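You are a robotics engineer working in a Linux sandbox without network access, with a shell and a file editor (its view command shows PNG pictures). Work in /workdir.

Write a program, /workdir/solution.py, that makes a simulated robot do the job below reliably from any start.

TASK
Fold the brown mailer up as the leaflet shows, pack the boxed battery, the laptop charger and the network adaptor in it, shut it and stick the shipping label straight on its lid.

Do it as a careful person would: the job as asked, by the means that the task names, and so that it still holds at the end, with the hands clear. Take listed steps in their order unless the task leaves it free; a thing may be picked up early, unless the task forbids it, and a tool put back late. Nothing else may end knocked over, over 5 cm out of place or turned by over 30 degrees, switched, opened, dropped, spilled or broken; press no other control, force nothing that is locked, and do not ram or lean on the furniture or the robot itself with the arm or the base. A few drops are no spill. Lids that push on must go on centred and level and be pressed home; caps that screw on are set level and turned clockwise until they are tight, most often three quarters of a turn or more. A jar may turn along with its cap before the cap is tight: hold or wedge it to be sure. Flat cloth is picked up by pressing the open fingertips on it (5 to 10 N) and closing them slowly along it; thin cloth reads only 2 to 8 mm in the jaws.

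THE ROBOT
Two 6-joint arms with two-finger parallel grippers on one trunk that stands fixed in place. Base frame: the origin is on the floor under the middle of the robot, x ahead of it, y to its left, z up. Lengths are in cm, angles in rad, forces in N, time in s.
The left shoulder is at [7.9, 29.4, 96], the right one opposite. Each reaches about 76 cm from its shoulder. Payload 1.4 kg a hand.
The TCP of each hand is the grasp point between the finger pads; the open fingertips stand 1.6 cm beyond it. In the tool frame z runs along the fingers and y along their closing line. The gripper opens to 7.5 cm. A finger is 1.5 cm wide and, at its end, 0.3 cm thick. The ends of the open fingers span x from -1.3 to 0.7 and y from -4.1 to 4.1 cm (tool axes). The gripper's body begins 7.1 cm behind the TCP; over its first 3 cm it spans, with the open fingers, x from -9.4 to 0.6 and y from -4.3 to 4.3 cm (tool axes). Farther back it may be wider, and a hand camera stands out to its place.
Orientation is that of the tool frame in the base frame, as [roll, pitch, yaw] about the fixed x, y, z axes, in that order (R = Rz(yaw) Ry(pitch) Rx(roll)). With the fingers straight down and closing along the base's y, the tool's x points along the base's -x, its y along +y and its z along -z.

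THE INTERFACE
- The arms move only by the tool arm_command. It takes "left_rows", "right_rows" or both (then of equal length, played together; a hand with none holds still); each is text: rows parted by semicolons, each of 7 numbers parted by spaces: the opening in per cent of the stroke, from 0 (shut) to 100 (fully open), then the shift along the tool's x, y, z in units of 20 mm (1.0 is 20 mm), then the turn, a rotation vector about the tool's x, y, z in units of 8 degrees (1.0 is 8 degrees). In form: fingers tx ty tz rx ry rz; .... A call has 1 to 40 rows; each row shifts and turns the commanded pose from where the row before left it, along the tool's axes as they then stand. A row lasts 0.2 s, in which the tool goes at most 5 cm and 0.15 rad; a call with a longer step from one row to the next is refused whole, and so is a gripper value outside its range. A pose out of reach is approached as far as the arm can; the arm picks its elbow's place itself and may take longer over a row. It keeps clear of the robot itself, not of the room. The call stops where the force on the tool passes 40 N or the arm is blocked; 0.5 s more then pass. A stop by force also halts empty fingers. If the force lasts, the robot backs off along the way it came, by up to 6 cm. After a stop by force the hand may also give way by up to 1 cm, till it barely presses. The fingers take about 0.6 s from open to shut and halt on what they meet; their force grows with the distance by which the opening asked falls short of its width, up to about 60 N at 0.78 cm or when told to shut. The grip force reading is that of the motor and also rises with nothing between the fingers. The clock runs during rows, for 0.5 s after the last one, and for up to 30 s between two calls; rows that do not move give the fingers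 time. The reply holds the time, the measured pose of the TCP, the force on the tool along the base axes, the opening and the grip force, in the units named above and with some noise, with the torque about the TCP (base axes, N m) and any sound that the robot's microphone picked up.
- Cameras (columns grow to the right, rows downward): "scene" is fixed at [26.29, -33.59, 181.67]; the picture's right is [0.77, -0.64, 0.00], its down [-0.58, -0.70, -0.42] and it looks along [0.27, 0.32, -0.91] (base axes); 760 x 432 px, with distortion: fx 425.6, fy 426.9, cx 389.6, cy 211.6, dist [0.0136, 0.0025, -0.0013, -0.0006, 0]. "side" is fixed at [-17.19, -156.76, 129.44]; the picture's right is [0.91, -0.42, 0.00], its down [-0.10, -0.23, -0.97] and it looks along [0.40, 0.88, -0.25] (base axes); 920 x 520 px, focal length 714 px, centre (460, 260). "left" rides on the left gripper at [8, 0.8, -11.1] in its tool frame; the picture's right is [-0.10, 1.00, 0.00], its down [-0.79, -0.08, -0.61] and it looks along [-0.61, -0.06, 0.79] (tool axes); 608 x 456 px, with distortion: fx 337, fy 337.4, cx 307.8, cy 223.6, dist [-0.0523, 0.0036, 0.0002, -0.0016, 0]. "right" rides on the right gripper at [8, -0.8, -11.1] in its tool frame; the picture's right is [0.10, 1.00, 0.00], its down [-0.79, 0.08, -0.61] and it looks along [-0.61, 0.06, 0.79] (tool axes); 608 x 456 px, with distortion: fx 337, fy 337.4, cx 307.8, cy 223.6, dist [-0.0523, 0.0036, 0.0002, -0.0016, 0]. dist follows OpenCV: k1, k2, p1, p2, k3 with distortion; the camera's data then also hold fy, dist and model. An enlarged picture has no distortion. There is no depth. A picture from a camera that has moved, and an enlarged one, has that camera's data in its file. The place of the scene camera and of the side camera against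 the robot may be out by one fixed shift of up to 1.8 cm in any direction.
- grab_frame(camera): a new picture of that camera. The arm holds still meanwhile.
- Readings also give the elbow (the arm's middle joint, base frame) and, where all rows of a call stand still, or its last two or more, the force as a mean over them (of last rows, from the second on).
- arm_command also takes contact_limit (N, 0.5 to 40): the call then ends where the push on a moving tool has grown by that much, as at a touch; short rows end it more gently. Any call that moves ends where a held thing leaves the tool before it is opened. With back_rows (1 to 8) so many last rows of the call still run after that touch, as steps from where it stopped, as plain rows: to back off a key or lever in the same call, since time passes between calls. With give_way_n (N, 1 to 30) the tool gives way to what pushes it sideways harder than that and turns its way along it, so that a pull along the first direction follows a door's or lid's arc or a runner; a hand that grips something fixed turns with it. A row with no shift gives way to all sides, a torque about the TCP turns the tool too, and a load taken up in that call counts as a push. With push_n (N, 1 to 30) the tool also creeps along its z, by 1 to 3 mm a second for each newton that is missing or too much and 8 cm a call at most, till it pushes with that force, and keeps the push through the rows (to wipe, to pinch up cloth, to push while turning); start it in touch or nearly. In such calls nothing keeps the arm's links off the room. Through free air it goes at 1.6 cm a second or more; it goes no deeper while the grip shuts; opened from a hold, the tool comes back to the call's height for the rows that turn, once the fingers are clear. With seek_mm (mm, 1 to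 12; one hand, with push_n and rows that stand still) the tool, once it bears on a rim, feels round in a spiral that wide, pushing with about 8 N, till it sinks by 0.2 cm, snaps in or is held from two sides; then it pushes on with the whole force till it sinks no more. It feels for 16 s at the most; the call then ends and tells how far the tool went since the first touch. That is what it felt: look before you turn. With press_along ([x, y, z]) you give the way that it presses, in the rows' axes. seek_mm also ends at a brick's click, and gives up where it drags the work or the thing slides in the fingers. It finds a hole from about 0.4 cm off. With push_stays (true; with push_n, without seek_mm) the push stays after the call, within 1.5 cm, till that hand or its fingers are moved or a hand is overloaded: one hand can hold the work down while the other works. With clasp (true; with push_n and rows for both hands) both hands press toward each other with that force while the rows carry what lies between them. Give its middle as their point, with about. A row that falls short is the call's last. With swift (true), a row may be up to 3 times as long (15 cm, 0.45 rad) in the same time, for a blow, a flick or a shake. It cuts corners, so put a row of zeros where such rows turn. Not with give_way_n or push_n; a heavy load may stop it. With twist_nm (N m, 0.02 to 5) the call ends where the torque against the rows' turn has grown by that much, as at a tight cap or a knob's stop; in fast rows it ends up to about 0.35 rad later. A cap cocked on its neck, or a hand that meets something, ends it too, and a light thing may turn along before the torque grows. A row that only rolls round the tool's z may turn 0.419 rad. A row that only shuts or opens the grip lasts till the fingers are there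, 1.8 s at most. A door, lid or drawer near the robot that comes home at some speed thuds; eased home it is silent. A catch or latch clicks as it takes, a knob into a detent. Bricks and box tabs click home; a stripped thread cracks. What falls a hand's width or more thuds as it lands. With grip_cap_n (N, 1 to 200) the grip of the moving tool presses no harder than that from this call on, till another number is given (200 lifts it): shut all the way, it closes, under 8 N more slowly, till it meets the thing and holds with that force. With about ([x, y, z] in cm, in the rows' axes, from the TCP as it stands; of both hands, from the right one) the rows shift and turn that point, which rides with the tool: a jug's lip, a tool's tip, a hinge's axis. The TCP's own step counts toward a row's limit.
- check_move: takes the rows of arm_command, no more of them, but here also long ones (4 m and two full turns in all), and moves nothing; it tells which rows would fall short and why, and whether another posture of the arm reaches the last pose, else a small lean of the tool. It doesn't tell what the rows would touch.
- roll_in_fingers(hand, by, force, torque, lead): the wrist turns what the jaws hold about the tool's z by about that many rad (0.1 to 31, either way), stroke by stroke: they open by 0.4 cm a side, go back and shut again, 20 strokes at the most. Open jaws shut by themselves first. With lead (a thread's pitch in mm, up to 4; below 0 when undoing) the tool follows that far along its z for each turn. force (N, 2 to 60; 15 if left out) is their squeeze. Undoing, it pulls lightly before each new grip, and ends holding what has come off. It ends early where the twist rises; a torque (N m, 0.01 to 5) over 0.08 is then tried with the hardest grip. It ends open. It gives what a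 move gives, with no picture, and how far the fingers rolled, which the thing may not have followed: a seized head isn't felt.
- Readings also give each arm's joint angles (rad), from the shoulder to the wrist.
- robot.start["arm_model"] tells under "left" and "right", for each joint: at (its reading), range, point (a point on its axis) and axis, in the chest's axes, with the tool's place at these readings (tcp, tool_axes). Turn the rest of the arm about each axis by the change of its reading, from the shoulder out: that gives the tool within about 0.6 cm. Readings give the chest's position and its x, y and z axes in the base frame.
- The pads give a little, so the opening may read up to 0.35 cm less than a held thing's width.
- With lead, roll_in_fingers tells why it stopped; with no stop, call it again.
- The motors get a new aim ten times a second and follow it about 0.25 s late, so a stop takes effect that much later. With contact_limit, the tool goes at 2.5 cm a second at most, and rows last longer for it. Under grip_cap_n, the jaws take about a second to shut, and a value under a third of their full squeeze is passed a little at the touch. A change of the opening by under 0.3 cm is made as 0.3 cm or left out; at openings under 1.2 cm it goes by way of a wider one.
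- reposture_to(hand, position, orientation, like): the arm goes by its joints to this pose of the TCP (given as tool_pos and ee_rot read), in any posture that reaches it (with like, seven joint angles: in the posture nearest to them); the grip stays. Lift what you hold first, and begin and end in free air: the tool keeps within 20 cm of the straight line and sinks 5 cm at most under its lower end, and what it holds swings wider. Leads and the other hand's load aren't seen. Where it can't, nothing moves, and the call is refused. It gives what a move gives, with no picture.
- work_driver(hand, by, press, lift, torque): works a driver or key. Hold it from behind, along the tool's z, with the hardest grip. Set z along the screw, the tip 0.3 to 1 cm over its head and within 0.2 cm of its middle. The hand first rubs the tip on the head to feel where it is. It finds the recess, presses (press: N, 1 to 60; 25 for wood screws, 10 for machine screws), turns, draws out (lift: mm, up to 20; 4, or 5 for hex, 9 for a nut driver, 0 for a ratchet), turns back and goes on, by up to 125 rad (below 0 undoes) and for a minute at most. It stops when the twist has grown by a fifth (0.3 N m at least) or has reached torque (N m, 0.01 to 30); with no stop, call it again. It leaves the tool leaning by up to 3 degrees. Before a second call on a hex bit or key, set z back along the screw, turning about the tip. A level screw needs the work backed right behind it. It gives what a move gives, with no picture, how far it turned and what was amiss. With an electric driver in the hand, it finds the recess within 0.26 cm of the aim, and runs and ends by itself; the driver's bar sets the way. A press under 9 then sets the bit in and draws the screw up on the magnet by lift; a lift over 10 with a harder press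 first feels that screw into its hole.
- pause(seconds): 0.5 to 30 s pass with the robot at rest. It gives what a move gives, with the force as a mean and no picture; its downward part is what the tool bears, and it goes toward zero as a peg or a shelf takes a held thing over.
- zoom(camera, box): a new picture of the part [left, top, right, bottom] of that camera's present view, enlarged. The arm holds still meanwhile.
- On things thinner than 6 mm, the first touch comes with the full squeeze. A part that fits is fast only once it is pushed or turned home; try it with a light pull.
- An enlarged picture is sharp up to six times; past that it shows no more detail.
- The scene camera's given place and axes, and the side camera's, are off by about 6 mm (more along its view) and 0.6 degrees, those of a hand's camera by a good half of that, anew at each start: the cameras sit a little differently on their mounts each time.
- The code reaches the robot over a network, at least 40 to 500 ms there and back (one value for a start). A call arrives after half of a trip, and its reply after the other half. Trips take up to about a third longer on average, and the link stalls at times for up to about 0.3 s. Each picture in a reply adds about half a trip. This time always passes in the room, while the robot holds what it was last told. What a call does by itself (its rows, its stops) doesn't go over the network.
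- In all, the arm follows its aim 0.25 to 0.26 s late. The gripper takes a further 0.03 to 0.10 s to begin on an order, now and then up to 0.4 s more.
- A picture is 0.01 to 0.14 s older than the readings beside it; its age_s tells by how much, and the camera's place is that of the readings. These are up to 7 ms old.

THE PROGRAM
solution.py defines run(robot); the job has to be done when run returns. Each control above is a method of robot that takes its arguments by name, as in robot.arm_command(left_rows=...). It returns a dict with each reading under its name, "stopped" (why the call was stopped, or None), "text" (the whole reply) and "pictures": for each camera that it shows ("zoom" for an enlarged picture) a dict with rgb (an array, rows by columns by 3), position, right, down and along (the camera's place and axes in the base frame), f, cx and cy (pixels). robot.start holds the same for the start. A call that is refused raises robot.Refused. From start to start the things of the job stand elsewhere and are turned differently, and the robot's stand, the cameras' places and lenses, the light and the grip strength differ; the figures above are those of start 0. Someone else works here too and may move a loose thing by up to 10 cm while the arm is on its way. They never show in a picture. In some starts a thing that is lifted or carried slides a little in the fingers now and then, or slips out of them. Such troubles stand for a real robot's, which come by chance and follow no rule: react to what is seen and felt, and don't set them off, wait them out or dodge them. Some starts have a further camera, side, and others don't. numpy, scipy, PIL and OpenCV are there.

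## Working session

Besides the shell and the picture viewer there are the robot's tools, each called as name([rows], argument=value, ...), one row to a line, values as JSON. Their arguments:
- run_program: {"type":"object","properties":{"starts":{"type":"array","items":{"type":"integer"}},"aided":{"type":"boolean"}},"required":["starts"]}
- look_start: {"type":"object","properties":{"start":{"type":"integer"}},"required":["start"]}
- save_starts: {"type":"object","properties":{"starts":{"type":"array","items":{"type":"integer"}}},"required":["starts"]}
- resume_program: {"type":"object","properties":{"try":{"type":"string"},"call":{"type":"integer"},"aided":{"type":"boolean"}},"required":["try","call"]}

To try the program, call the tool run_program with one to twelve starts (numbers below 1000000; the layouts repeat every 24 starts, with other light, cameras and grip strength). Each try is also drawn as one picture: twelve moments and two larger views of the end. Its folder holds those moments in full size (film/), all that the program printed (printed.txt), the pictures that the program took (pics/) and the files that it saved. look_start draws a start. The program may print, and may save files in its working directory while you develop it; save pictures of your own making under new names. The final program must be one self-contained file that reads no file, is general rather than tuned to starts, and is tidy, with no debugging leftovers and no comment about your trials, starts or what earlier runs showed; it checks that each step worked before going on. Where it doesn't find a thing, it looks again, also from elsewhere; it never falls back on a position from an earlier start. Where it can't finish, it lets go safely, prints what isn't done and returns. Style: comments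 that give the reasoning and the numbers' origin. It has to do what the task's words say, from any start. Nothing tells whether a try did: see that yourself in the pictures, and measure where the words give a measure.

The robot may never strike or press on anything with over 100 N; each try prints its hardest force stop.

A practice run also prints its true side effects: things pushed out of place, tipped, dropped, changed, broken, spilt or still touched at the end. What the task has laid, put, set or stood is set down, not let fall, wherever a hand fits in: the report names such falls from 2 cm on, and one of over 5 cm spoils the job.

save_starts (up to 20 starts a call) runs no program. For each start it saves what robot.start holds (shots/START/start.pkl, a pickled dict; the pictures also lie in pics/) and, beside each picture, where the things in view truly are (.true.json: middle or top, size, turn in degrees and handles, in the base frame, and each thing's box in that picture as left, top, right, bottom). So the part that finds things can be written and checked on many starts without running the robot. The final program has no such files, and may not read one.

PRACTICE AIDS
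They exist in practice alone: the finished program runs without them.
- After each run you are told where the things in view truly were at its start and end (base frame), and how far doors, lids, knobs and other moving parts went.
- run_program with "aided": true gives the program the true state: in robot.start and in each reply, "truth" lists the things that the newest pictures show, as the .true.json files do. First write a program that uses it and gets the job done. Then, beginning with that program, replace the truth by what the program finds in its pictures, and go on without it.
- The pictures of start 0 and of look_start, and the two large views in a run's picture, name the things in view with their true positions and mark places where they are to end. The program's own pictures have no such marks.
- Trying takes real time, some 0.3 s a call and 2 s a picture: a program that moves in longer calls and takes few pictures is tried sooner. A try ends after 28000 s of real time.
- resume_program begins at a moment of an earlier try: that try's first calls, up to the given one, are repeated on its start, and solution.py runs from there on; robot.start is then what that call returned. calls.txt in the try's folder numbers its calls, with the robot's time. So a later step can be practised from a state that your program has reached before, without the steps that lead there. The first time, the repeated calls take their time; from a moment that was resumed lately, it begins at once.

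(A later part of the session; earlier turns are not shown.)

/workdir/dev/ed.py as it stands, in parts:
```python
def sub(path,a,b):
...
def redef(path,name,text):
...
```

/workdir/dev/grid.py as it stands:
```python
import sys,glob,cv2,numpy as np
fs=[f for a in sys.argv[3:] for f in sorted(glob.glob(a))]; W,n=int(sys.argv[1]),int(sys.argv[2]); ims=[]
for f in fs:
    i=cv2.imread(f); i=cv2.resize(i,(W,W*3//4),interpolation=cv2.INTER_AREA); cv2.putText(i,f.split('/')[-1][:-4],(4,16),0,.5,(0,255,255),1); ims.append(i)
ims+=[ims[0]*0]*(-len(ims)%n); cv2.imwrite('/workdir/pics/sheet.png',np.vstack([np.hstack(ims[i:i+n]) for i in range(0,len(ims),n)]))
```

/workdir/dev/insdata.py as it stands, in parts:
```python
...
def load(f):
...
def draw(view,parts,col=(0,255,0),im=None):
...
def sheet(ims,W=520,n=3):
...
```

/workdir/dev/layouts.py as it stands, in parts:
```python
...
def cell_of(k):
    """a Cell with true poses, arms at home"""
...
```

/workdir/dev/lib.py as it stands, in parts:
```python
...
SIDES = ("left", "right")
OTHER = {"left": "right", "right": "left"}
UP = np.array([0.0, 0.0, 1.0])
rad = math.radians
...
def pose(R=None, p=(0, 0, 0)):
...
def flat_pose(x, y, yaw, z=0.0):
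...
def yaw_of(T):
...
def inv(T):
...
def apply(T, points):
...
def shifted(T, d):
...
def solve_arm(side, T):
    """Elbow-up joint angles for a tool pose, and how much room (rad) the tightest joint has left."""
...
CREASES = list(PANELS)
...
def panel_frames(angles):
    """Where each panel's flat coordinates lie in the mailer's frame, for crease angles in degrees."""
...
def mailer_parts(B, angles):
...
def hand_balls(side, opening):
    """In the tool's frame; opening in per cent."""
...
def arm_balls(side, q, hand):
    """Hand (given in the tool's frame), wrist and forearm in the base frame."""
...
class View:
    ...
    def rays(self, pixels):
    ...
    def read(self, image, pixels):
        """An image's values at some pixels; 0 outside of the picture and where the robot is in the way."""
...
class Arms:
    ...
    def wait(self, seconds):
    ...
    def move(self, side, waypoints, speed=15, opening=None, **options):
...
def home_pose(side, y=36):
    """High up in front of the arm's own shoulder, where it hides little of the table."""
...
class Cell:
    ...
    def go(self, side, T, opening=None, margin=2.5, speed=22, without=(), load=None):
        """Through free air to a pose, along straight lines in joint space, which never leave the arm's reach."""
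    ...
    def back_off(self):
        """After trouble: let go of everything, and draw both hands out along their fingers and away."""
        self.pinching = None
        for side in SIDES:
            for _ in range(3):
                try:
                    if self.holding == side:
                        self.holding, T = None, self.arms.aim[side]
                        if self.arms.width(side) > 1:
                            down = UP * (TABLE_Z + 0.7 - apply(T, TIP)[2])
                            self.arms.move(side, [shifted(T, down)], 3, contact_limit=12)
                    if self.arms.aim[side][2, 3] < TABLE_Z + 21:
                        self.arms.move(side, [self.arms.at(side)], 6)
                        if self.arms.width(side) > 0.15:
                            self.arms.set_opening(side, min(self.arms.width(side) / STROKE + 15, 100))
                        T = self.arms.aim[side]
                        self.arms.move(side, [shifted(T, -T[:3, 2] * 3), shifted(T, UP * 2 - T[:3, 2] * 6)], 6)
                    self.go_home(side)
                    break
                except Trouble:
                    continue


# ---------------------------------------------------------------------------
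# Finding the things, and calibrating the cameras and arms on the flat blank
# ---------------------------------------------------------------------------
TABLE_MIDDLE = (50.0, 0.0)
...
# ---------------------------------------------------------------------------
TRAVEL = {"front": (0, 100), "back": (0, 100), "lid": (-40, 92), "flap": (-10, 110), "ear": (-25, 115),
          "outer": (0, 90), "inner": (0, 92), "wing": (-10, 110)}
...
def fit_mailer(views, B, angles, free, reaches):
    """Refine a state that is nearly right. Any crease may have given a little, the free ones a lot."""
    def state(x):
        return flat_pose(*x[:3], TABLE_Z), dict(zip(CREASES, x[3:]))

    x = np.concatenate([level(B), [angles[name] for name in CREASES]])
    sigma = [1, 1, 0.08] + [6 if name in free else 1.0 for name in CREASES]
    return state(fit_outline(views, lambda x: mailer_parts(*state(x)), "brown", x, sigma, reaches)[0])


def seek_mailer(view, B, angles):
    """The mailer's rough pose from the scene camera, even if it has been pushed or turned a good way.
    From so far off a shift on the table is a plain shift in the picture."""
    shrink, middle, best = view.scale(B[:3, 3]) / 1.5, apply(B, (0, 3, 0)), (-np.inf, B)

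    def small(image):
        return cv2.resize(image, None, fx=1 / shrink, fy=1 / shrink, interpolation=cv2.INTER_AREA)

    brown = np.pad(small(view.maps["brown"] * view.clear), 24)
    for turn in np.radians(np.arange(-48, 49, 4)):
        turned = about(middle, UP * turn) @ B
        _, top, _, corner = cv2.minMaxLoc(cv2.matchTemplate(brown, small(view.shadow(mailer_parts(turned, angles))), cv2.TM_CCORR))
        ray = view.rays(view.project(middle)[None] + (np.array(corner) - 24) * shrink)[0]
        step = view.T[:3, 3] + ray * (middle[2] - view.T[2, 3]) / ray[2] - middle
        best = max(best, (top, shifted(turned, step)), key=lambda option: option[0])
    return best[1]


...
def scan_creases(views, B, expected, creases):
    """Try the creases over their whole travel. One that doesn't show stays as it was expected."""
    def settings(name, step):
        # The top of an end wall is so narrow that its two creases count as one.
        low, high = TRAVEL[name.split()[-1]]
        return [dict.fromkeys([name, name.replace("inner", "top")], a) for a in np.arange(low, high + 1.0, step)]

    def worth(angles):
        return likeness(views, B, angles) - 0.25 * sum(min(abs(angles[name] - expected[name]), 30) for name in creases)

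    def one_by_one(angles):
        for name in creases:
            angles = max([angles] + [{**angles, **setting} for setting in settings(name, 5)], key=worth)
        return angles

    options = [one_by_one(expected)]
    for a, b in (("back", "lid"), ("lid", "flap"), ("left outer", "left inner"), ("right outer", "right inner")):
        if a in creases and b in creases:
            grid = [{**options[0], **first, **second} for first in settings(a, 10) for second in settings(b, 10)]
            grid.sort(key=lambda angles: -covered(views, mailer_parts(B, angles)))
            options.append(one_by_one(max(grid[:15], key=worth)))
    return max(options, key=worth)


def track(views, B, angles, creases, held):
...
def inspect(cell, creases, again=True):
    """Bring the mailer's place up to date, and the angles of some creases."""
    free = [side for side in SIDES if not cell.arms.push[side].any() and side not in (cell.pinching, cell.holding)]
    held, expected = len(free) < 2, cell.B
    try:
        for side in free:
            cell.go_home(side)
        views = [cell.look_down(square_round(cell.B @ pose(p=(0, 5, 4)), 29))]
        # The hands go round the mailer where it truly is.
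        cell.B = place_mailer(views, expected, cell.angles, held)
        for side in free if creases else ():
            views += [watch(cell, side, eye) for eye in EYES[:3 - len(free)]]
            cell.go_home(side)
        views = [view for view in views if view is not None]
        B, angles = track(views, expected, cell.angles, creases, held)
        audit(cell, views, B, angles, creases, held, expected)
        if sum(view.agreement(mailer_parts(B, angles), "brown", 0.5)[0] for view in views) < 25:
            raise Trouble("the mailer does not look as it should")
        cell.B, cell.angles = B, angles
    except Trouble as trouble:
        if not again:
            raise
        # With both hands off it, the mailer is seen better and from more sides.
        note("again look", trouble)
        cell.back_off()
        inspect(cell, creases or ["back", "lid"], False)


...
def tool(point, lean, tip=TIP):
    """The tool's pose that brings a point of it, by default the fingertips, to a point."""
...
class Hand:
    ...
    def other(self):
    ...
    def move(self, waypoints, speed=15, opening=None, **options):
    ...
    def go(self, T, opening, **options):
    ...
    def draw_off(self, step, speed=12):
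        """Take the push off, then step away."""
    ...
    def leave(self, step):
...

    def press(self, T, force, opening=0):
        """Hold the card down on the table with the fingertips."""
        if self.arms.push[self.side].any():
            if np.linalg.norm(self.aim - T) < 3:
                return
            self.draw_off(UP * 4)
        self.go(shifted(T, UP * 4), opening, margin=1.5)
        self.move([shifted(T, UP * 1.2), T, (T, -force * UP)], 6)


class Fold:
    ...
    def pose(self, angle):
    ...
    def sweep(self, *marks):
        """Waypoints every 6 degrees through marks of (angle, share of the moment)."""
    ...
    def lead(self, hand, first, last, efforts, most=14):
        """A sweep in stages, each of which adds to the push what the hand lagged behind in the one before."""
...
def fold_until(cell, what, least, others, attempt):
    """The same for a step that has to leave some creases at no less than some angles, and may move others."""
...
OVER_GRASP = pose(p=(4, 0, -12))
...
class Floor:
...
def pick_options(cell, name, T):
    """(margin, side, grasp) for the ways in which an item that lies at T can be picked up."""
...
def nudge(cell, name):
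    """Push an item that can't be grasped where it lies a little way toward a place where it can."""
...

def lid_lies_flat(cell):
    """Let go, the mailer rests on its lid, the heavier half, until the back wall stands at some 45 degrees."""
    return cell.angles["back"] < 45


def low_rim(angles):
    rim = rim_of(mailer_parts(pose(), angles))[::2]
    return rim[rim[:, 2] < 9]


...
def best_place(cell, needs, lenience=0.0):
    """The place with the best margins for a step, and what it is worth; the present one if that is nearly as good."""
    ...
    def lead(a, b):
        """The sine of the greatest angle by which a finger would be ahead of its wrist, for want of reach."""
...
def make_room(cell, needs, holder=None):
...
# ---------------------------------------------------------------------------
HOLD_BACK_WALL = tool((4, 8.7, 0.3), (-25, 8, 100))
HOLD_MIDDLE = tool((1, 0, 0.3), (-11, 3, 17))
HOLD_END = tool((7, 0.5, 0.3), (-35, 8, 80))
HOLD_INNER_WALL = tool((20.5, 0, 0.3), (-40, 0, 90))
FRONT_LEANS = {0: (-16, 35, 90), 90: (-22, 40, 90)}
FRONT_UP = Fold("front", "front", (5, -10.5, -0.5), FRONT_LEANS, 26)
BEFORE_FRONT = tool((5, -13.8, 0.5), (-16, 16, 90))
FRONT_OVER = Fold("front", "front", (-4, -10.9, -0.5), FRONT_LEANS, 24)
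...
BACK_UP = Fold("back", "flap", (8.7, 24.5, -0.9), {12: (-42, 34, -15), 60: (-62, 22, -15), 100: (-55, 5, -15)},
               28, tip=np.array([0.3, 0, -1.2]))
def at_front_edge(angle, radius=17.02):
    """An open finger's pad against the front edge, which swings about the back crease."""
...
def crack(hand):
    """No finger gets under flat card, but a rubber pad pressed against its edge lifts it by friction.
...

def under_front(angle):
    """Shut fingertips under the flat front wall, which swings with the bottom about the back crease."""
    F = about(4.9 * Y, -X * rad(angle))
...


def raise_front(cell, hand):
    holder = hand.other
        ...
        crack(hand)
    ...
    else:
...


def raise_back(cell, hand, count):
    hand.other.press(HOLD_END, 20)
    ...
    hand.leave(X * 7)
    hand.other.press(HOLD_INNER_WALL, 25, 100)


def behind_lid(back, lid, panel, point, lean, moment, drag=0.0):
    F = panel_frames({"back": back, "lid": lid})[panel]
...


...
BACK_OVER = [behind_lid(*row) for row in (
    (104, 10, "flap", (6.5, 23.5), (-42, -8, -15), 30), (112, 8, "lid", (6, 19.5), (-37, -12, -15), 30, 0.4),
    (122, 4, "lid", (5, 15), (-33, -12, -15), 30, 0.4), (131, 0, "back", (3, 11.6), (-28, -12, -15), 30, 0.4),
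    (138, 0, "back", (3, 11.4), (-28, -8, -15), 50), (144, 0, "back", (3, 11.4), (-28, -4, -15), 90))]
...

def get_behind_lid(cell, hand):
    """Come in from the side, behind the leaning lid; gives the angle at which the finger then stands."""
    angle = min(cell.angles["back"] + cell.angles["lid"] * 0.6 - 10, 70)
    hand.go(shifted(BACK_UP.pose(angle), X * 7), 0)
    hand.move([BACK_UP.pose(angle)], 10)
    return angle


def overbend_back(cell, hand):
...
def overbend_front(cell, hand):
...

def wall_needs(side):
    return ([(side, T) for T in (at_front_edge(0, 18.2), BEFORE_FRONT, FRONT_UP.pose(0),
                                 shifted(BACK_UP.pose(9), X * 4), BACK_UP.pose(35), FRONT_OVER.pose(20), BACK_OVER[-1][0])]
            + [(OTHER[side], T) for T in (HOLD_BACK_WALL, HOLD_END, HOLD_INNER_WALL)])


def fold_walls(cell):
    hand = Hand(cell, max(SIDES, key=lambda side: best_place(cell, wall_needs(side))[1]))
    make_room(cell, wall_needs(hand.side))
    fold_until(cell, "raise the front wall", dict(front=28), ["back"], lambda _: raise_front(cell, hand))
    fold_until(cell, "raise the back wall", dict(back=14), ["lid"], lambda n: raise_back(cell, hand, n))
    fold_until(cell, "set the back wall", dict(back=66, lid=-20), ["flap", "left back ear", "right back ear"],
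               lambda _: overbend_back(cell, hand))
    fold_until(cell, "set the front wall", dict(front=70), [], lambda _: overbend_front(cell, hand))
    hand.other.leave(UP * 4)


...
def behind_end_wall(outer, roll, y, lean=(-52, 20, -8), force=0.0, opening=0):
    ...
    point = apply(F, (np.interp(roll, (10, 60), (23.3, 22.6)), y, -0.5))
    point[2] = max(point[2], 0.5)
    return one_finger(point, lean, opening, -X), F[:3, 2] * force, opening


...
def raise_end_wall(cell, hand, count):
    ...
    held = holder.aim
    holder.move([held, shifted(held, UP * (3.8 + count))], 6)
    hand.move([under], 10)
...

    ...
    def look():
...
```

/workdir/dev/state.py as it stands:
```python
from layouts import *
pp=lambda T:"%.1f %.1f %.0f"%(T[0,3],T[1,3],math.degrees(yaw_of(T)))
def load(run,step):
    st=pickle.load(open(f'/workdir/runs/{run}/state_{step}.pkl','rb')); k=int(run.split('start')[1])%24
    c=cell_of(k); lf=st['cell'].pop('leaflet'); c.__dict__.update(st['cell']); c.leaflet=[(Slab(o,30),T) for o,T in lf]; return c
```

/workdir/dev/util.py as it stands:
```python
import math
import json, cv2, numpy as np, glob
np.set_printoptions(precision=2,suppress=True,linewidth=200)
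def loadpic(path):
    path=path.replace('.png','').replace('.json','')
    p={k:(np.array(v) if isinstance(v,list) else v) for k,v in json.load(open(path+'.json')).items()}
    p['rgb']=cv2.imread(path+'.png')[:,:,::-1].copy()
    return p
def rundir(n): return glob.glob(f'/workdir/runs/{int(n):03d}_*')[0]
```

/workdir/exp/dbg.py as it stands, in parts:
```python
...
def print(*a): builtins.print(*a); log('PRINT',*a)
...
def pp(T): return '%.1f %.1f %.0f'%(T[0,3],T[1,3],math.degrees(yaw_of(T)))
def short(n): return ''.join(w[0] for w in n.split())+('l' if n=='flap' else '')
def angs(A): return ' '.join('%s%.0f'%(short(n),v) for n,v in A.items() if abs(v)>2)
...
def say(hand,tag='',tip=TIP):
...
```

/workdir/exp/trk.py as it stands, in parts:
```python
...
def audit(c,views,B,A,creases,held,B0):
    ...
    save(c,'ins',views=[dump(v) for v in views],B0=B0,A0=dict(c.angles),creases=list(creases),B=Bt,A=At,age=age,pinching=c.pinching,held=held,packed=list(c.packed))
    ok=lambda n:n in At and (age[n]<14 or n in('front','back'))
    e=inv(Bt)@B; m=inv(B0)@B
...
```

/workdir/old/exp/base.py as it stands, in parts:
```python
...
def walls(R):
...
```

```bash
cd /workdir; cat > /tmp/e.py <<'EOF'
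from ed import *
F='src/60_fold.py'
sub(F,'HOLD_BACK_WALL = tool((4, 8.7, 0.3), (-25, 8, 100))','HOLD_BACK_WALL = tool((4.4, 8.7, 0.3), (-47, 2, 94))')
sub(F,'HOLD_END = tool((7, 0.5, 0.3), (-35, 8, 80))\n','')
redef(F,'under_front','''
def under_front(angle, front):
    """Shut fingertips under the front wall, which swings with the bottom about the back crease."""
    F = panel_frames({"bottom": angle, "front": front})["front"]
    point = np.maximum(apply(F, (5, -10.6, -0.55)), (-np.inf, -np.inf, 0.6))
    return tool(point, (-16, 35 + 0.15 * angle, 90)), F[:3, 2] * 2 * (angle > 0)


def hold_flat(hand):
    """Press the mailer on the table by the far part of an end wall. If it has tipped up, the fingers follow it down."""
    tilt = rad(hand.cell.angles["bottom"])
    hand.press(HOLD_INNER_WALL, 25, max(100 - 120 * abs(tilt), 55), (0, 8 - 8 * math.cos(tilt), 4 + 8 * math.sin(tilt)))
    hand.cell.angles["bottom"] = 0
''')
redef(F,'raise_front','''
def raise_front(cell, hand, count):
    cell.back_off()
    holder, front = hand.other, max(cell.angles["front"] - 5, 0)
    holder.press(HOLD_BACK_WALL, 20)
    holder.move([(HOLD_BACK_WALL, (0, -4, -21))])
    if cell.angles["front"] + cell.angles["bottom"] < 9:
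        crack(hand)
        hand.move([shifted(BEFORE_FRONT, UP * 2.5)], 8, 0)
    else:
        hand.go(shifted(BEFORE_FRONT, UP * 2.5), 0, margin=1.5)
    hand.move([BEFORE_FRONT, under_front(0, 0)], 4)
    # The back crease has to be bent so far that the lid stays off the table for all its weight.
    angles = np.linspace(0, 56 + 3 * count, 8)
    hand.move([under_front(angle, front) for angle in angles], 10)
    cell.arms.wait(2 + 2 * count)
    say(hand, "tipped")
    hand.move([under_front(angle, front) for angle in angles[::-1]], 12)
    cell.angles.update(bottom=20, back=20)
    holder.draw_off(UP * 5)
    holder.move([shifted(HOLD_MIDDLE, UP * 5), shifted(HOLD_MIDDLE, UP * 3)])
    holder.move([HOLD_MIDDLE, (HOLD_MIDDLE, -20 * UP)], 4)
    say(hand, "under")
    hand.move(FRONT_UP.sweep((5 + front, 0.5), (30 + front / 2, 1.2), (60, 1)), 5)
    FRONT_UP.lead(hand, 60, 90, ([0], [1]))
    say(hand, "apex")
    hand.move(FRONT_UP.sweep((90, 1), (35, 0)), 10)
    cell.angles.update(bottom=0, front=42)
    hand.draw_off((2, -3, 3))
    # The hands change parts, so that the mailer is never let go.
    hold_flat(hand)
    holder.leave(UP * 5)
''')
s=open('/workdir/'+F).read(); i=s.index('def raise_back('); j=s.index('def behind_lid('); open('/workdir/'+F,'w').write(s[:i]+s[j:])
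redef(F,'get_behind_lid','''
def get_behind_lid(cell, hand):
    """Come in from the side, behind the leaning lid; gives the angle at which the finger then stands."""
    angle = np.clip(cell.angles["back"] + cell.angles["lid"] * 0.6 - 9, 10, 70)
    hand.go(shifted(BACK_UP.pose(angle), X * np.interp(angle, (10, 40), (4.5, 7))), 0)
    hand.move([BACK_UP.pose(angle)], 8)
    return angle
''')
sub(F,'''    hand.other.press(HOLD_INNER_WALL, 25, 100)
    angle = get_behind_lid(cell, hand)
    hand.move(BACK_UP.sweep((angle, 0), (90, 1), (105, 1)))''','''    hold_flat(hand.other)
    angle = get_behind_lid(cell, hand)
    hand.move(BACK_UP.sweep((angle, 0), (angle + 20, 1), (105, 1)), 12)''')
sub(F,'''    hand.other.press(HOLD_INNER_WALL, 25, 100)
    angle = max(''','''    hold_flat(hand.other)
    angle = max(''')
redef(F,'wall_needs','''
def wall_needs(side):
    """One hand raises the front wall and then holds the mailer, while the other one sets both walls."""
    return ([(side, T) for T in (at_front_edge(0, 18.2), BEFORE_FRONT, FRONT_UP.pose(0), HOLD_INNER_WALL)]
            + [(OTHER[side], T) for T in (HOLD_BACK_WALL, shifted(BACK_UP.pose(10), X * 4.5), BACK_UP.pose(35),
                                          FRONT_OVER.pose(20), BACK_OVER[-1][0])])
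''')
redef(F,'fold_walls','''
def fold_walls(cell):
    hand = Hand(cell, max(SIDES, key=lambda side: best_place(cell, wall_needs(side))[1]))
    make_room(cell, wall_needs(hand.side))
    fold_until(cell, "raise the front wall", dict(front=28, back=7), ["lid"], lambda n: raise_front(cell, hand, n))
    fold_until(cell, "set the back wall", dict(back=66, lid=-20), ["flap", "left back ear", "right back ear"],
               lambda _: overbend_back(cell, hand.other))
    fold_until(cell, "set the front wall", dict(front=70), [], lambda _: overbend_front(cell, hand.other))
    hand.leave(UP * 4)
''')
sub(F,'point[2] = max(point[2], 0.5)\n','point[2] = max(point[2], 1.0)  # pushed along the table, the fingertip would dig in\n')
sub(F,'UP * (3.8 + count)','UP * (4.6 + count)')
H='src/50_hand.py'
sub(H,'def press(self, T, force, opening=0):','def press(self, T, force, opening=0, above=UP * 4):')
sub(H,'self.go(shifted(T, UP * 4), opening, margin=1.5)','self.go(shifted(T, above), opening, margin=1.5)')
sub(H,'''            cell.back_off()
        look()''','''            cell.back_off()
            inspect(cell, ["front", "back", "lid"])
        look()''')
C='src/40_cell.py'
sub(C,'''                except Trouble:
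                    continue''','''                except Trouble:
                    continue
        self.angles["bottom"] = max(self.angles["back"], 0) * self.lid_lies_flat()

    def lid_lies_flat(self):
        """Let go, the mailer rests on its lid, the heavier half, until the back wall stands at some 45 degrees."""
        return self.angles["back"] < 45''')
P='src/56_place.py'
s=open('/workdir/'+P).read(); i=s.index('def lid_lies_flat('); j=s.index('def low_rim('); s=s[:i]+s[j:]; s=s.replace('lid_lies_flat(cell)','cell.lid_lies_flat()'); open('/workdir/'+P,'w').write(s)
T='src/48_track.py'
sub(T,'TRAVEL = {"front"','TRAVEL = {"bottom": (0, 45), "front"')
sub(T,'sigma = [1, 1, 0.08] + [6 if name in free else 1.0 for name in CREASES]','sigma = [1, 1, 0.08] + [6 if name in free else 0.01 if name == "bottom" else 1 for name in CREASES]')
sub(T,'for turn in np.radians(np.arange(-48, 49, 4)):','''# A slide may leave the blank turned any way; the folded box would look much the same the other way round.
    for turn in np.radians(np.arange(-180, 180, 4) if angles["back"] < 45 else np.arange(-48, 49, 4)):''')
sub(T,'for a, b in (("back", "lid"), ("lid", "flap"), ("left outer", "left inner"), ("right outer", "right inner")):','''for a, b in (("bottom", "back"), ("bottom", "front"), ("back", "lid"), ("lid", "flap"),
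                 ("left outer", "left inner"), ("right outer", "right inner")):''')
sub(T,'''    held, expected = len(free) < 2, cell.B
''','''    held, expected = len(free) < 2, cell.B
    creases = [*creases, "bottom"] if "back" in creases and not held and cell.lid_lies_flat() else creases
''')
EOF
cd dev; PYTHONPATH=. python3 /tmp/e.py; cd ..; sed -i "s/ok=lambda n:n in At and/At['bottom']=TR['brown mailer']['tilt'] if TR else A['bottom']; ok=lambda n:n in At and/; s/n in('front','back'))$/n in('front','back','bottom'))/" exp/trk.py; sed -i "s/def short(n): return /def short(n): return 'T' if n=='bottom' else /" exp/dbg.py; python3 build.py exp/dbg.py exp/trk.py exp/a.py; cat > /tmp/t.py <<'EOF'
from state import *
import lib,time,sys
for k in map(int,sys.argv[1:]):
    c=cell_of(k); c.items={}; print(k,*['%s %s %.1f |'%(s[0],pp(b[0]),b[1]) for s in SIDES for b in [best_place(c,wall_needs(s))]],flush=True)
EOF
dev/py /tmp/t.py $(seq 0 23) | paste - -; cat dev/insdata.py; grep -H "tilt" runs/13[0-9]*/log.txt | cut -c6-120
```

```text
0 l 39.0 -2.5 -110 2.2 | r 45.0 0.0 -82 2.9 |	1 l 42.0 0.0 -89 3.0 | r 40.5 5.0 -75 2.9 |
2 l 40.5 2.5 -89 2.6 | r 40.6 6.5 -86 2.4 |	3 l 45.0 -2.5 -96 2.9 | r 39.0 10.0 -75 2.8 |
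4 l 40.5 5.0 -89 2.9 | r 40.5 0.0 -89 3.0 |	5 l 39.0 0.0 -103 2.9 | r 39.0 5.0 -75 2.8 |
6 l 42.0 0.0 -89 3.0 | r 43.8 8.6 -87 2.3 |	7 l 42.0 7.5 -96 1.8 | r 42.0 0.0 -89 3.0 |
8 l 39.0 2.5 -82 1.0 | r 43.5 0.0 -89 -0.1 |	9 l 42.0 0.0 -89 3.0 | r 39.0 7.5 -68 2.8 |
10 l 40.5 7.5 -89 1.8 | r 42.0 0.0 -82 2.9 |	11 l 40.5 0.0 -96 3.0 | r 37.5 7.5 -75 2.1 |
12 l 42.0 0.0 -89 3.0 | r 40.5 0.0 -89 3.0 |	13 l 40.5 -2.5 -103 2.9 | r 36.0 0.0 -75 0.9 |
14 l 40.5 2.5 -89 2.9 | r 40.5 0.0 -89 3.0 |	15 l 42.0 5.0 -96 2.9 | r 40.5 12.5 -68 2.7 |
16 l 42.0 -2.5 -96 2.9 | r 40.5 5.0 -75 2.4 |	17 l 40.5 5.0 -96 2.6 | r 40.5 17.5 -68 1.8 |
18 l 40.5 0.0 -103 2.9 | r 36.0 2.5 -75 0.9 |	19 l 40.5 0.0 -103 2.4 | r 40.5 0.0 -75 2.5 |
20 l 43.5 0.0 -103 2.6 | r 40.5 2.5 -75 2.0 |	21 l 45.0 5.0 -96 2.8 | r 45.0 0.0 -82 2.8 |
22 l 40.5 -2.5 -103 2.5 | r 36.0 2.5 -75 0.8 |	23 l 40.5 0.0 -89 3.0 | r 40.5 0.0 -82 2.9 |
from util import *; from lib import *; import pickle,glob
def view_of(v):
    p=dict(v['pic']); p['rgb']=cv2.imdecode(p['rgb'],1); w=View(p); w.rgb=p['rgb']; w.T=v['T']; w.cam=v['cam']
    w.clear=np.unpackbits(v['clear'])[:w.bright.size].reshape(w.bright.shape).astype(np.float32); return w
def files(*pats): return [f for a in pats for f in sorted(glob.glob('/workdir/runs/%s.pkl'%a))]
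def load(f):
    d=pickle.load(open(f,'rb')); d['V']=[view_of(v) for v in d.get('views',[d.get('view')])]; return d
def draw(view,parts,col=(0,255,0),im=None):
    im=view.rgb.copy() if im is None else im
    for slab,T in parts: cv2.polylines(im,[np.int32(view.project(apply(T,np.column_stack([slab.outline,np.zeros(len(slab.outline))])))*16)],True,col,1,cv2.LINE_AA,4)
    return im
def sheet(ims,W=520,n=3):
    ims=[cv2.resize(i,(W,W*3//4),interpolation=cv2.INTER_AREA) for i in ims]; ims+=[ims[0]*0]*(-len(ims)%n)
    cv2.imwrite('/workdir/pics/sheet.png',np.vstack([np.hstack(ims[i:i+n]) for i in range(0,len(ims),n)])[...,::-1])
131_start7/log.txt:  see 473 ERR -0.6 0.3 0.1 tilt 2 b89 ro89
131_start7/log.txt:  see 489 ERR -0.6 0.4 -0.4 tilt 2 b89 l-17/-22
132_start8/log.txt:  see 173 tilt 11 f54 b1
132_start8/log.txt:  see 212 tilt 11 f54 b1
132_start8/log.txt:  see 251 tilt 11 f55 b0
135_start12/log.txt:  see 241 tilt 4 f14/5 b0
135_start12/log.txt:  see 287 ERR -0.1 -0.7 0.0 tilt 23 b5/25 l-5
135_start12/log.txt:  see 308 ERR -12.3 -5.9 -14.8 tilt 13 b-0 l-6
135_start12/log.txt:  see 329 ERR -12.9 -6.5 -15.6 tilt 12 b0 l-6
135_start12/log.txt:  see 349 moved 11.0 9.9 16.8 tilt 12 
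135_start12/log.txt:  see 356 moved 2.6 3.2 -2.5 tilt 2 
135_start12/log.txt:  see 372 moved -2.4 7.3 6.1 tilt 14 f88/49 b9/20 l-4
135_start13/log.txt:  see 327 tilt 20 b3/26 l1
135_start13/log.txt:  see 408 ERR -0.4 -0.7 -0.3 tilt 35 b37/-0
135_start13/log.txt:  see 448 moved -2.6 2.4 -10.0 ERR 0.2 -1.1 -0.1 tilt 38 b36/-0
135_start13/log.txt:  see 455 moved 0.8 2.3 -1.9 ERR -2.7 0.4 0.5 tilt 3 
135_start14/log.txt:  see 146 tilt 4 f16/4 b0
135_start14/log.txt:  see 160 tilt 4 
135_start18/log.txt:  see 188 tilt 3 f6 b-1
135_start2/log.txt:  see 162 moved -3.5 -4.6 -6.6 tilt 4 f10/-0 b-1
135_start2/log.txt:  see 168 tilt 4 
135_start2/log.txt:  see 174 tilt 4 
135_start2/log.txt:  see 180 tilt 4 
135_start2/log.txt:  see 186 tilt 4 
135_start2/log.txt:  see 192 tilt 4 
135_start2/log.txt:  see 198 tilt 4 
135_start2/log.txt:  see 204 tilt 4 
135_start2/log.txt:  see 210 tilt 4 
135_start2/log.txt:  see 216 tilt 4 
135_start2/log.txt:  see 222 tilt 4 
135_start2/log.txt:  see 228 tilt 4 
135_start2/log.txt:  see 234 tilt 4 
135_start2/log.txt:  see 243 tilt 4 f10/-0 b-3
135_start2/log.txt:  see 249 tilt 4 
135_start2/log.txt:  see 255 tilt 4 
135_start2/log.txt:  see 261 tilt 4 
135_start2/log.txt:  see 267 tilt 4 
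135_start2/log.txt:  see 273 tilt 4 
135_start2/log.txt:  see 279 tilt 4 
135_start2/log.txt:  see 285 tilt 4 
135_start2/log.txt:  see 291 tilt 4 
135_start2/log.txt:  see 297 tilt 4 
135_start2/log.txt:  see 303 tilt 4 
135_start2/log.txt:  see 309 tilt 4 
135_start2/log.txt:  see 315 tilt 4 
135_start2/log.txt:  see 324 tilt 4 f10/-0 b-3
135_start2/log.txt:  see 330 tilt 4 
135_start2/log.txt:  see 336 tilt 4 
135_start2/log.txt:  see 342 tilt 4 
135_start2/log.txt:  see 348 tilt 4 
135_start2/log.txt:  see 354 tilt 4 
135_start2/log.txt:  see 360 tilt 4 
135_start2/log.txt:  see 366 tilt 4 
135_start2/log.txt:  see 372 tilt 4 
135_start2/log.txt:  see 378 tilt 4 
135_start2/log.txt:  see 384 tilt 4 
135_start2/log.txt:  see 390 tilt 4 
135_start2/log.txt:  see 396 tilt 4 
135_start2/log.txt:  see 405 tilt 4 f10/-0 b-3
```

```bash
cd /workdir; cut -c1-170 runs/132_start8/log.txt | head -30; cat > /tmp/t.py <<'EOF'
from insdata import *; import time
ims=[]
for f,A0 in (('132_start8/ins_0173',{}),('135_start12/ins_0241',{}),('135_start12/ins_0287',{}),('135_start13/ins_0327',{}),('135_start13/ins_0408',{}),('135_start14/ins_0146',{}),('135_start2/ins_0162',{}),('135_start14/ins_0188',{}),('135_start14/ins_0222',{'back':20})):
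    d=load('/workdir/runs/%s.pkl'%f); A={'bottom':0,**d['A0'],**A0}; A['bottom']=A['back']*(A['back']<45); t=time.time()
    B,A=track(d['V'],d['B0'],A,['bottom','front','back','lid'],False); e=inv(d['B'])@B
    print(f,len(d['V']),np.round([e[0,3],e[1,3],math.degrees(yaw_of(e))],1),{n:(round(A[n]),round(d['A'].get(n,-99))) for n in ('bottom','front','back','lid')},'%.1fs'%(time.time()-t))
    if '_start8' in f: ims+=[draw(v,mailer_parts(B,A)) for v in d['V']]
sheet(ims)
EOF
dev/py /tmp/t.py
```

```text
   place 30.4 3.6 -106 -> 39.0 0.0 -82 1.0
   aside charger 36.5 40.2 98
   pick charger 1 est -0.2 0.1 0.2 true -0.3 0.1 0.8
    grip charger l [37.7 -4.6  0.8] lag [-0.2 -0.1 -0.1] F [ 0.  0. -1.] w4.38
   place 30.4 3.6 -106 -> 39.0 0.0 -82 1.0
   slide 13 13 1.5
    down l [12.8 12.6 -0.1] lag [ 0.1 -0.1  0.2] F [ 0.  0. -5.] w0.00
    down r [13.  12.7 -0.1] lag [-0.1 -0.1  0.2] F [-0. -0. -5.] w0.00
    slid l [13.4 14.4 -0.1] lag [-0.5 -1.8  0.2] F [-0.  1. -2.] w0.00
    slid r [13.2 11.9 -0.1] lag [-0.3  0.6  0.2] F [-1.  5. -4.] w0.00
  see 92 moved -2.8 -0.9 -6.6 
   place 37.8 2.7 -89 -> 37.8 2.7 -89 0.3
    edge r [ 4.5 -9.9  0.4] lag [-0.5 -0.6  0. ] F [-0.  5. -2.] w3.45
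    a21 r [ 3.4 -5.7  7.1] lag [ 0.6 -3.6 -0.7] F [0. 1. 1.] w3.40
   slip
    edge r [ 4.4 -9.8  0.5] lag [-0.4 -0.6 -0. ] F [-0.  6. -2.] w3.45
    a21 r [ 4.4 -8.4  6. ] lag [-0.5 -0.9  0.4] F [-0.  9.  1.] w3.48
    a45 r [ 3.5 -0.6 12.1] lag [ 0.5 -4.8  0. ] F [-0. -0. -1.] w3.40
   slip
    edge r [ 4.3 -9.8  0.5] lag [-0.4 -0.7 -0.1] F [-0.  6. -2.] w3.45
    a21 r [ 4.3 -8.3  6.2] lag [-0.4 -1.   0.2] F [-1. 10. -0.] w3.48
    a45 r [ 4.  -4.1 11.6] lag [-0.1 -1.4  0.5] F [-0.  5. -2.] w3.42
    under r [  5.2 -11.    0.2] lag [-0.2  0.4  0.3] F [-0.  1. -0.] w0.00
    apex r [ 5.1 -5.5  5.7] lag [-0.1  0.1  0. ] F [-0.  5. -0.] w0.00
  see 134 f44/39 b1
   place 38.0 2.5 -87 -> 38.0 2.5 -87 0.6
    edge r [ 3.9 -7.9  1.3] lag [ 0.1 -2.6 -0.8] F [-1.  2. -2.] w3.38
   slip
    edge r [ 3.8 -7.8  1.2] lag [ 0.2 -2.7 -0.8] F [-1.  2. -1.] w3.40
   slip
132_start8/ins_0173 3 [-0.2 -0.4  0.1] {'bottom': (8, -99), 'front': (48, 50), 'back': (8, 0), 'lid': (0, 0)} 4.1s
135_start12/ins_0241 3 [ 0.2 -0.2 -0.7] {'bottom': (3, -99), 'front': (8, 5), 'back': (6, 0), 'lid': (-5, 0)} 3.9s
135_start12/ins_0287 3 [-0.2 -0.7 -0.1] {'bottom': (25, -99), 'front': (38, 39), 'back': (31, 25), 'lid': (-5, 0)} 3.9s
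135_start13/ins_0327 3 [-0.1 -0.4  0. ] {'bottom': (22, -99), 'front': (41, 41), 'back': (25, 26), 'lid': (1, 0)} 3.9s
135_start13/ins_0408 1 [-0.2 -0.8 -0.4] {'bottom': (37, -99), 'front': (29, 32), 'back': (39, 0), 'lid': (-9, 1)} 1.6s
135_start14/ins_0146 3 [-0.2 -0.  -0.5] {'bottom': (-1, -99), 'front': (18, 4), 'back': (-1, 0), 'lid': (-1, 0)} 4.1s
135_start2/ins_0162 3 [-0.2 -0.1  0.7] {'bottom': (0, -99), 'front': (10, 0), 'back': (-3, 0), 'lid': (2, 0)} 4.0s
135_start14/ins_0188 3 [-0.  -0.2 -0.5] {'bottom': (-1, -99), 'front': (44, 39), 'back': (20, 21), 'lid': (0, 0)} 4.0s
135_start14/ins_0222 3 [ 0.1 -0.   0.3] {'bottom': (0, -99), 'front': (41, 39), 'back': (85, 86), 'lid': (4, 1)} 4.0s
```

View /workdir/pics/sheet.png

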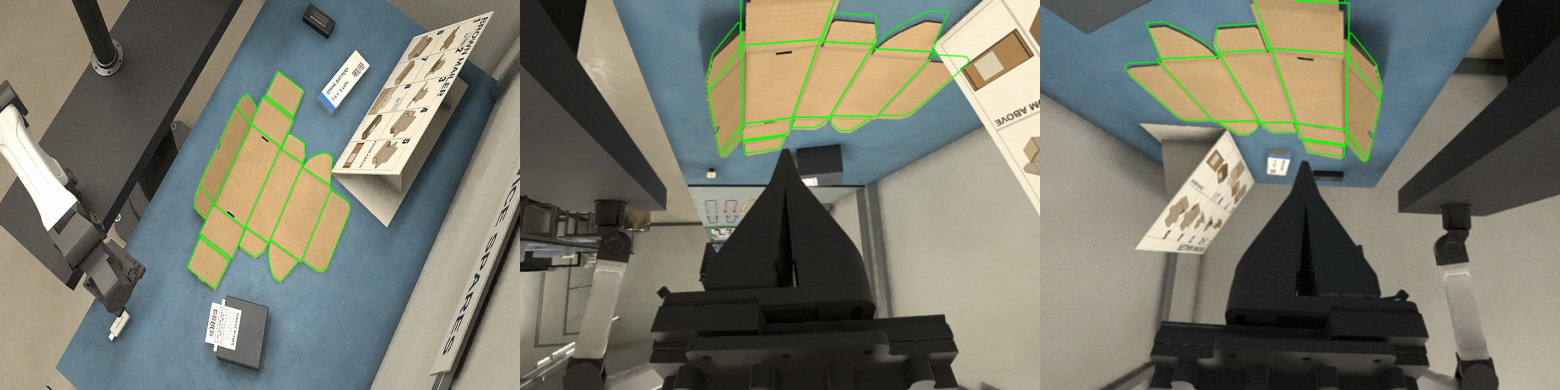

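```bash
cd /workdir; grep -v "^    [a-z0-9]* [lr] \[" runs/135_start17/log.txt | cut -c1-200 | head -24; cat > /tmp/t.py <<'EOF'
from state import *
print(*['%d:%.0f,%.0f'%(k,*cell_of(k).table[2:]) for k in range(24)])
for k in range(24):
    c=cell_of(k); print(k,*['%s %.0f,%.0f'%(n[0],*T[:2,3]) for n,T in c.items.items()],end=' | ')
EOF
dev/py /tmp/t.py; python3 dev/grid.py 760 2 runs/135_start17/film/0[5-6]*.png shots/17/pics/000_scene.png runs/135_start17/film/11*.png
```

```text
  edge 26.0 b 0.4 -0.2 2.0; a -0.6 -0.1 5.7; c -0.1 0.4 -0.0; -0.6 0.0 0.7
== ready n61 t109 p22 cpu6 46.7 9.9 -132 
   place 46.7 9.9 -132 -> 42.0 5.0 -96 2.9
   aside adaptor 35.4 -16.5 61
   pick adaptor 1 est -0.2 -0.1 0.1 true -0.1 -0.2 0.8
    grip adaptor r [28.1  9.1  0.7] lag [-0.1  0.  -0. ] F [ 0. -0. -1.] w2.54
   place 46.7 9.9 -132 -> 42.0 5.0 -96 2.9
   aside charger 40.7 36.9 156
   pick charger 1 est -0.3 0.1 0.0 true -0.4 0.6 0.4
    grip charger l [ 16.8 -23.1   0.7] lag [0.1 0.2 0. ] F [-0.  0. -1.] w4.38
   place 46.7 9.9 -132 -> 42.0 5.0 -96 2.9
   aside battery 57.0 40.7 101
   again the left hand did not get where it was sent
  see 107 
   place 47.2 10.0 -132 -> 42.0 5.0 -96 2.9
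   aside battery 57.0 40.8 100
   again the left hand did not get where it was sent
   STOP 110 stopped in row 2 (left hand): the arm was blocked; the commanded pose is now the measured one
   STOP 115 stopped in row 18 (left hand): the arm was blocked; the commanded pose is now the measured one
  see 123 
   place 47.2 10.0 -132 -> 42.0 5.0 -96 2.9
   aside battery 56.9 40.7 100
   again the left hand did not get where it was sent
   STOP 126 stopped in row 1 (left hand): the arm was blocked; the commanded pose is now the measured one
0:-57,64 1:-63,56 2:-58,60 3:-56,61 4:-52,66 5:-62,56 6:-57,61 7:-56,62 8:-55,63 9:-57,61 10:-57,62 11:-61,57 12:-66,52 13:-68,50 14:-57,61 15:-53,67 16:-67,51 17:-53,65 18:-67,51 19:-68,50 20:-67,51 21:-62,57 22:-66,53 23:-68,51
0 b 57,28 c 38,41 a 36,-33 | 1 b 57,28 c 48,43 a 31,-29 | 2 b 59,35 c 40,42 a 55,-20 | 3 b 57,43 c 62,25 a 37,-32 | 4 b 57,41 c 33,35 a 58,-16 | 5 b 65,30 c 50,38 a 44,-38 | 6 b 60,38 c 43,40 a 49,-24 | 7 b 65,27 c 47,36 a 57,-28 | 8 b 51,36 c 37,41 a 29,-42 | 9 b 55,42 c 35,47 a 50,-25 | 10 b 36,38 c 62,20 a 30,-34 | 11 b 55,27 c 30,32 a 26,-32 | 12 b 67,27 c 50,36 a 39,-50 | 13 b 50,28 c 40,40 a 55,-29 | 14 b 52,40 c 31,43 a 37,-33 | 15 b 55,46 c 36,46 a 32,-28 | 16 b 59,26 c 45,34 a 54,-23 | 17 b 56,42 c 40,38 a 35,-16 | 18 b 41,26 c 30,11 a 28,-37 | 19 b 58,31 c 48,28 a 45,-30 | 20 b 37,28 c 55,23 a 36,-51 | 21 b 51,34 c 67,39 a 52,-43 | 22 b 34,34 c 27,18 a 31,-45 | 23 b 55,22 c 33,30 a 31,-36 | 
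```

View /workdir/pics/sheet.png

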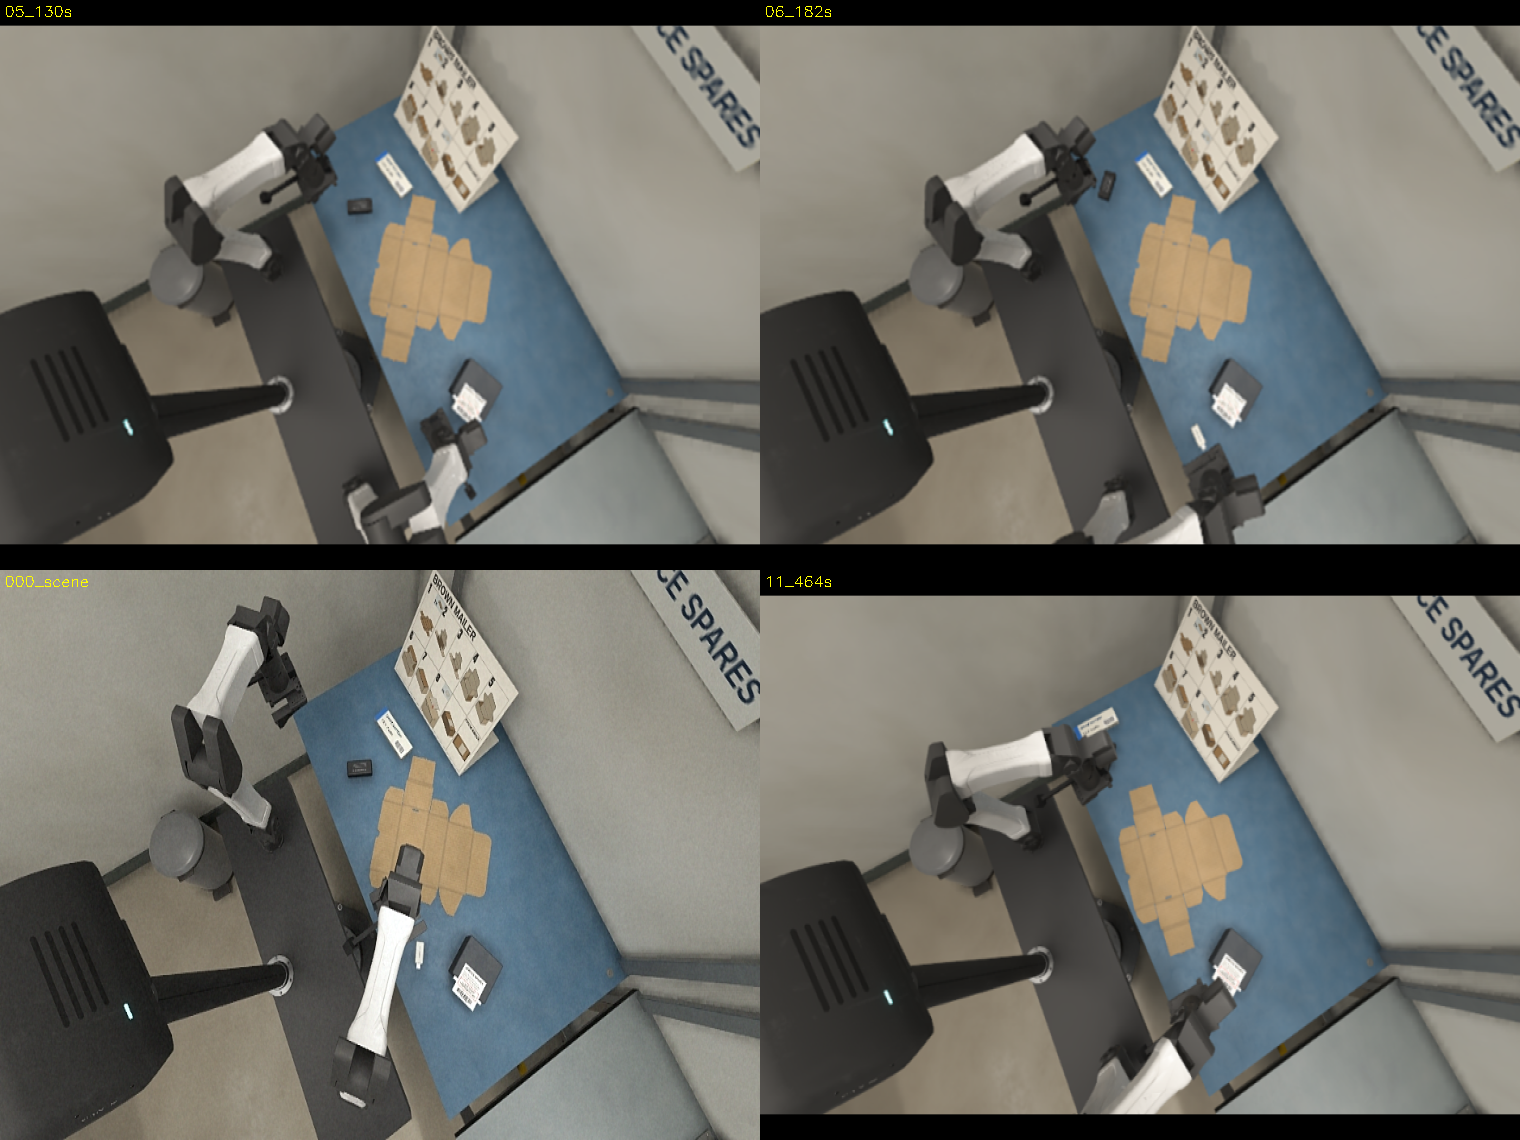

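```bash
cd /workdir; cat > /tmp/t.py <<'EOF'
from state import *
c=load('135_start17','ready'); c.items={'battery':flat_pose(57,40.7,rad(101),74)}; T=c.items['battery']; print(c.table)
for m,side,G in pick_options(c,'battery',T):
    out=[]
    for P in (T@G,T@G@OVER_GRASP):
        b=arm_balls(side,solve_arm(side,P)[0],hand_balls(side,100)); k=(b[:,1]+b[:,3]).argmax(); out.append((b[k]+(0,b[k,3],0,0))[:3].round(0))
    print(round(m,1),side,(T@G)[:3,2].round(2),*out)
# wall foot in the picture of start 17: floor points
v=c.v
for uv in ((130,318),(265,235)):
    r=v.rays(np.array([uv],float))[0]; print(v.T[:3,3]+r*(0-v.T[2,3])/r[2])
for y in (36,50):
    b=arm_balls('left',solve_arm('left',home_pose('left',y))[0],hand_balls('left',100)); print(y,(b[:,1]+b[:,3]).max())
EOF
dev/py /tmp/t.py;  grep -v "^    [a-z0-9]* [lr] \[" runs/135_start17/log.txt | cut -c1-140 | tail -n +25 | head -30
```

```text
(np.float64(26.0), np.float64(94.33333333333333), np.float64(-53.66666666666667), np.float64(64.33333333333334))
[-107.54   40.95    0.  ]
[-23.98  49.05   0.  ]
36 42.09
50 57.95171529731485
  see 136 
   place 47.1 10.0 -132 -> 42.0 5.0 -96 2.9
   aside battery 56.9 40.7 100
   again the left hand did not get where it was sent
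   STOP 139 stopped in row 1 (left hand): the arm was blocked; the commanded pose is now the measured one
   STOP 143 stopped in row 8 (left hand): the arm was blocked; the commanded pose is now the measured one
  see 153 
   place 47.2 10.0 -132 -> 42.0 5.0 -96 2.9
   aside battery 56.9 40.7 100
   place 47.2 10.0 -132 -> 42.0 5.0 -96 2.9
   aside battery 50.6 39.7 96
   pick battery 1 est 0.1 0.1 -0.3 true -0.4 0.7 0.4
    grip battery l [ 25.5 -17.1   0.4] lag [-0.  -0.2  0.3] F [-0.  0. -0.] w5.57
   place 47.2 10.0 -132 -> 42.0 5.0 -96 2.9
   slide 12 12 4.1
  see 188 moved -1.7 -1.4 -9.5 
   place 40.8 6.8 -106 -> 42.0 5.0 -96 2.9
   slide 5 5 3.9
  see 202 moved -1.1 -1.0 -6.0 
   place 41.1 6.2 -102 -> 42.0 5.0 -96 2.9
   slide 4 4 3.9
   again the left hand did not get where it was sent
   STOP 207 stopped in row 19 (left hand): the arm was blocked; the commanded pose is now the measured one
FAIL walls Trouble('the battery is nowhere to be seen')
```

```bash
cd /workdir; python3 - <<'EOF'
import cv2,numpy as np,glob
a=cv2.imread('shots/17/pics/000_scene.png'); b=cv2.imread(glob.glob('runs/135_start17/film/05*')[0]); print(a.shape,b.shape)
s=b.shape[1]/760
def crop(im,x,y,k=1): return cv2.resize(im[int((y-70)*k):int((y+70)*k),int((x-80)*k):int((x+80)*k)],(640,560),interpolation=cv2.INTER_CUBIC)
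cv2.imwrite('pics/sheet.png',np.hstack([crop(a,385,345),crop(b,290,150,s)]))
EOF
cat > /tmp/t.py <<'EOF'
from state import *
import lib
c=load('135_start17','ready'); c.items={'battery':flat_pose(57,40.7,rad(101),74)}
print(c.leaflet[0][0].outline)
class S(Exception): pass
def go(side,T,*a,**k):
    q,room=solve_arm(side,T); b=arm_balls(side,q,hand_balls(side,0)); print(side,T[:3,3],T[:3,2],T[:3,0],q,room,(b[:,1]+b[:,3]).max()); raise S
c.go=go
try: nudge(c,'battery')
except S: pass
EOF
dev/py /tmp/t.py; sed -n '100,116p;202,210p' runs/135_start17/calls.txt | tr '\n' ';'
```

```text
(432, 760, 3) (400, 640, 3)
[[68.5 60.5]
 [73.  19. ]
 [91.5 21. ]
 [94.5 26. ]
 [94.5 61.5]
 [70.  61.5]]
left [61.57 41.58 80.06] [ 0.4   0.08 -0.91] [-0.89 -0.19 -0.41] [ 0.21  1.14  0.8   0.78  0.   -0.  ] 0.3658765728052129 46.884419154057
100 179.9 s arm_command;101 180.0 s zoom;102 180.2 s zoom;103 180.3 s zoom;104 181.6 s arm_command;105 182.9 s arm_command;106 182.9 s grab_frame;107 183.1 s zoom;108 189.3 s arm_command;109 190.2 s reposture_to;110 191.7 s arm_command;111 192.5 s reposture_to;112 193.2 s reposture_to;113 194.2 s arm_command;114 196.4 s arm_command;115 201.2 s arm_command;116 202.0 s reposture_to;202 358.1 s zoom;203 364.1 s arm_command;204 364.9 s reposture_to;205 365.7 s arm_command;206 367.9 s arm_command;207 372.9 s arm_command;208 373.6 s reposture_to;209 374.4 s reposture_to;210 375.7 s arm_command;
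```

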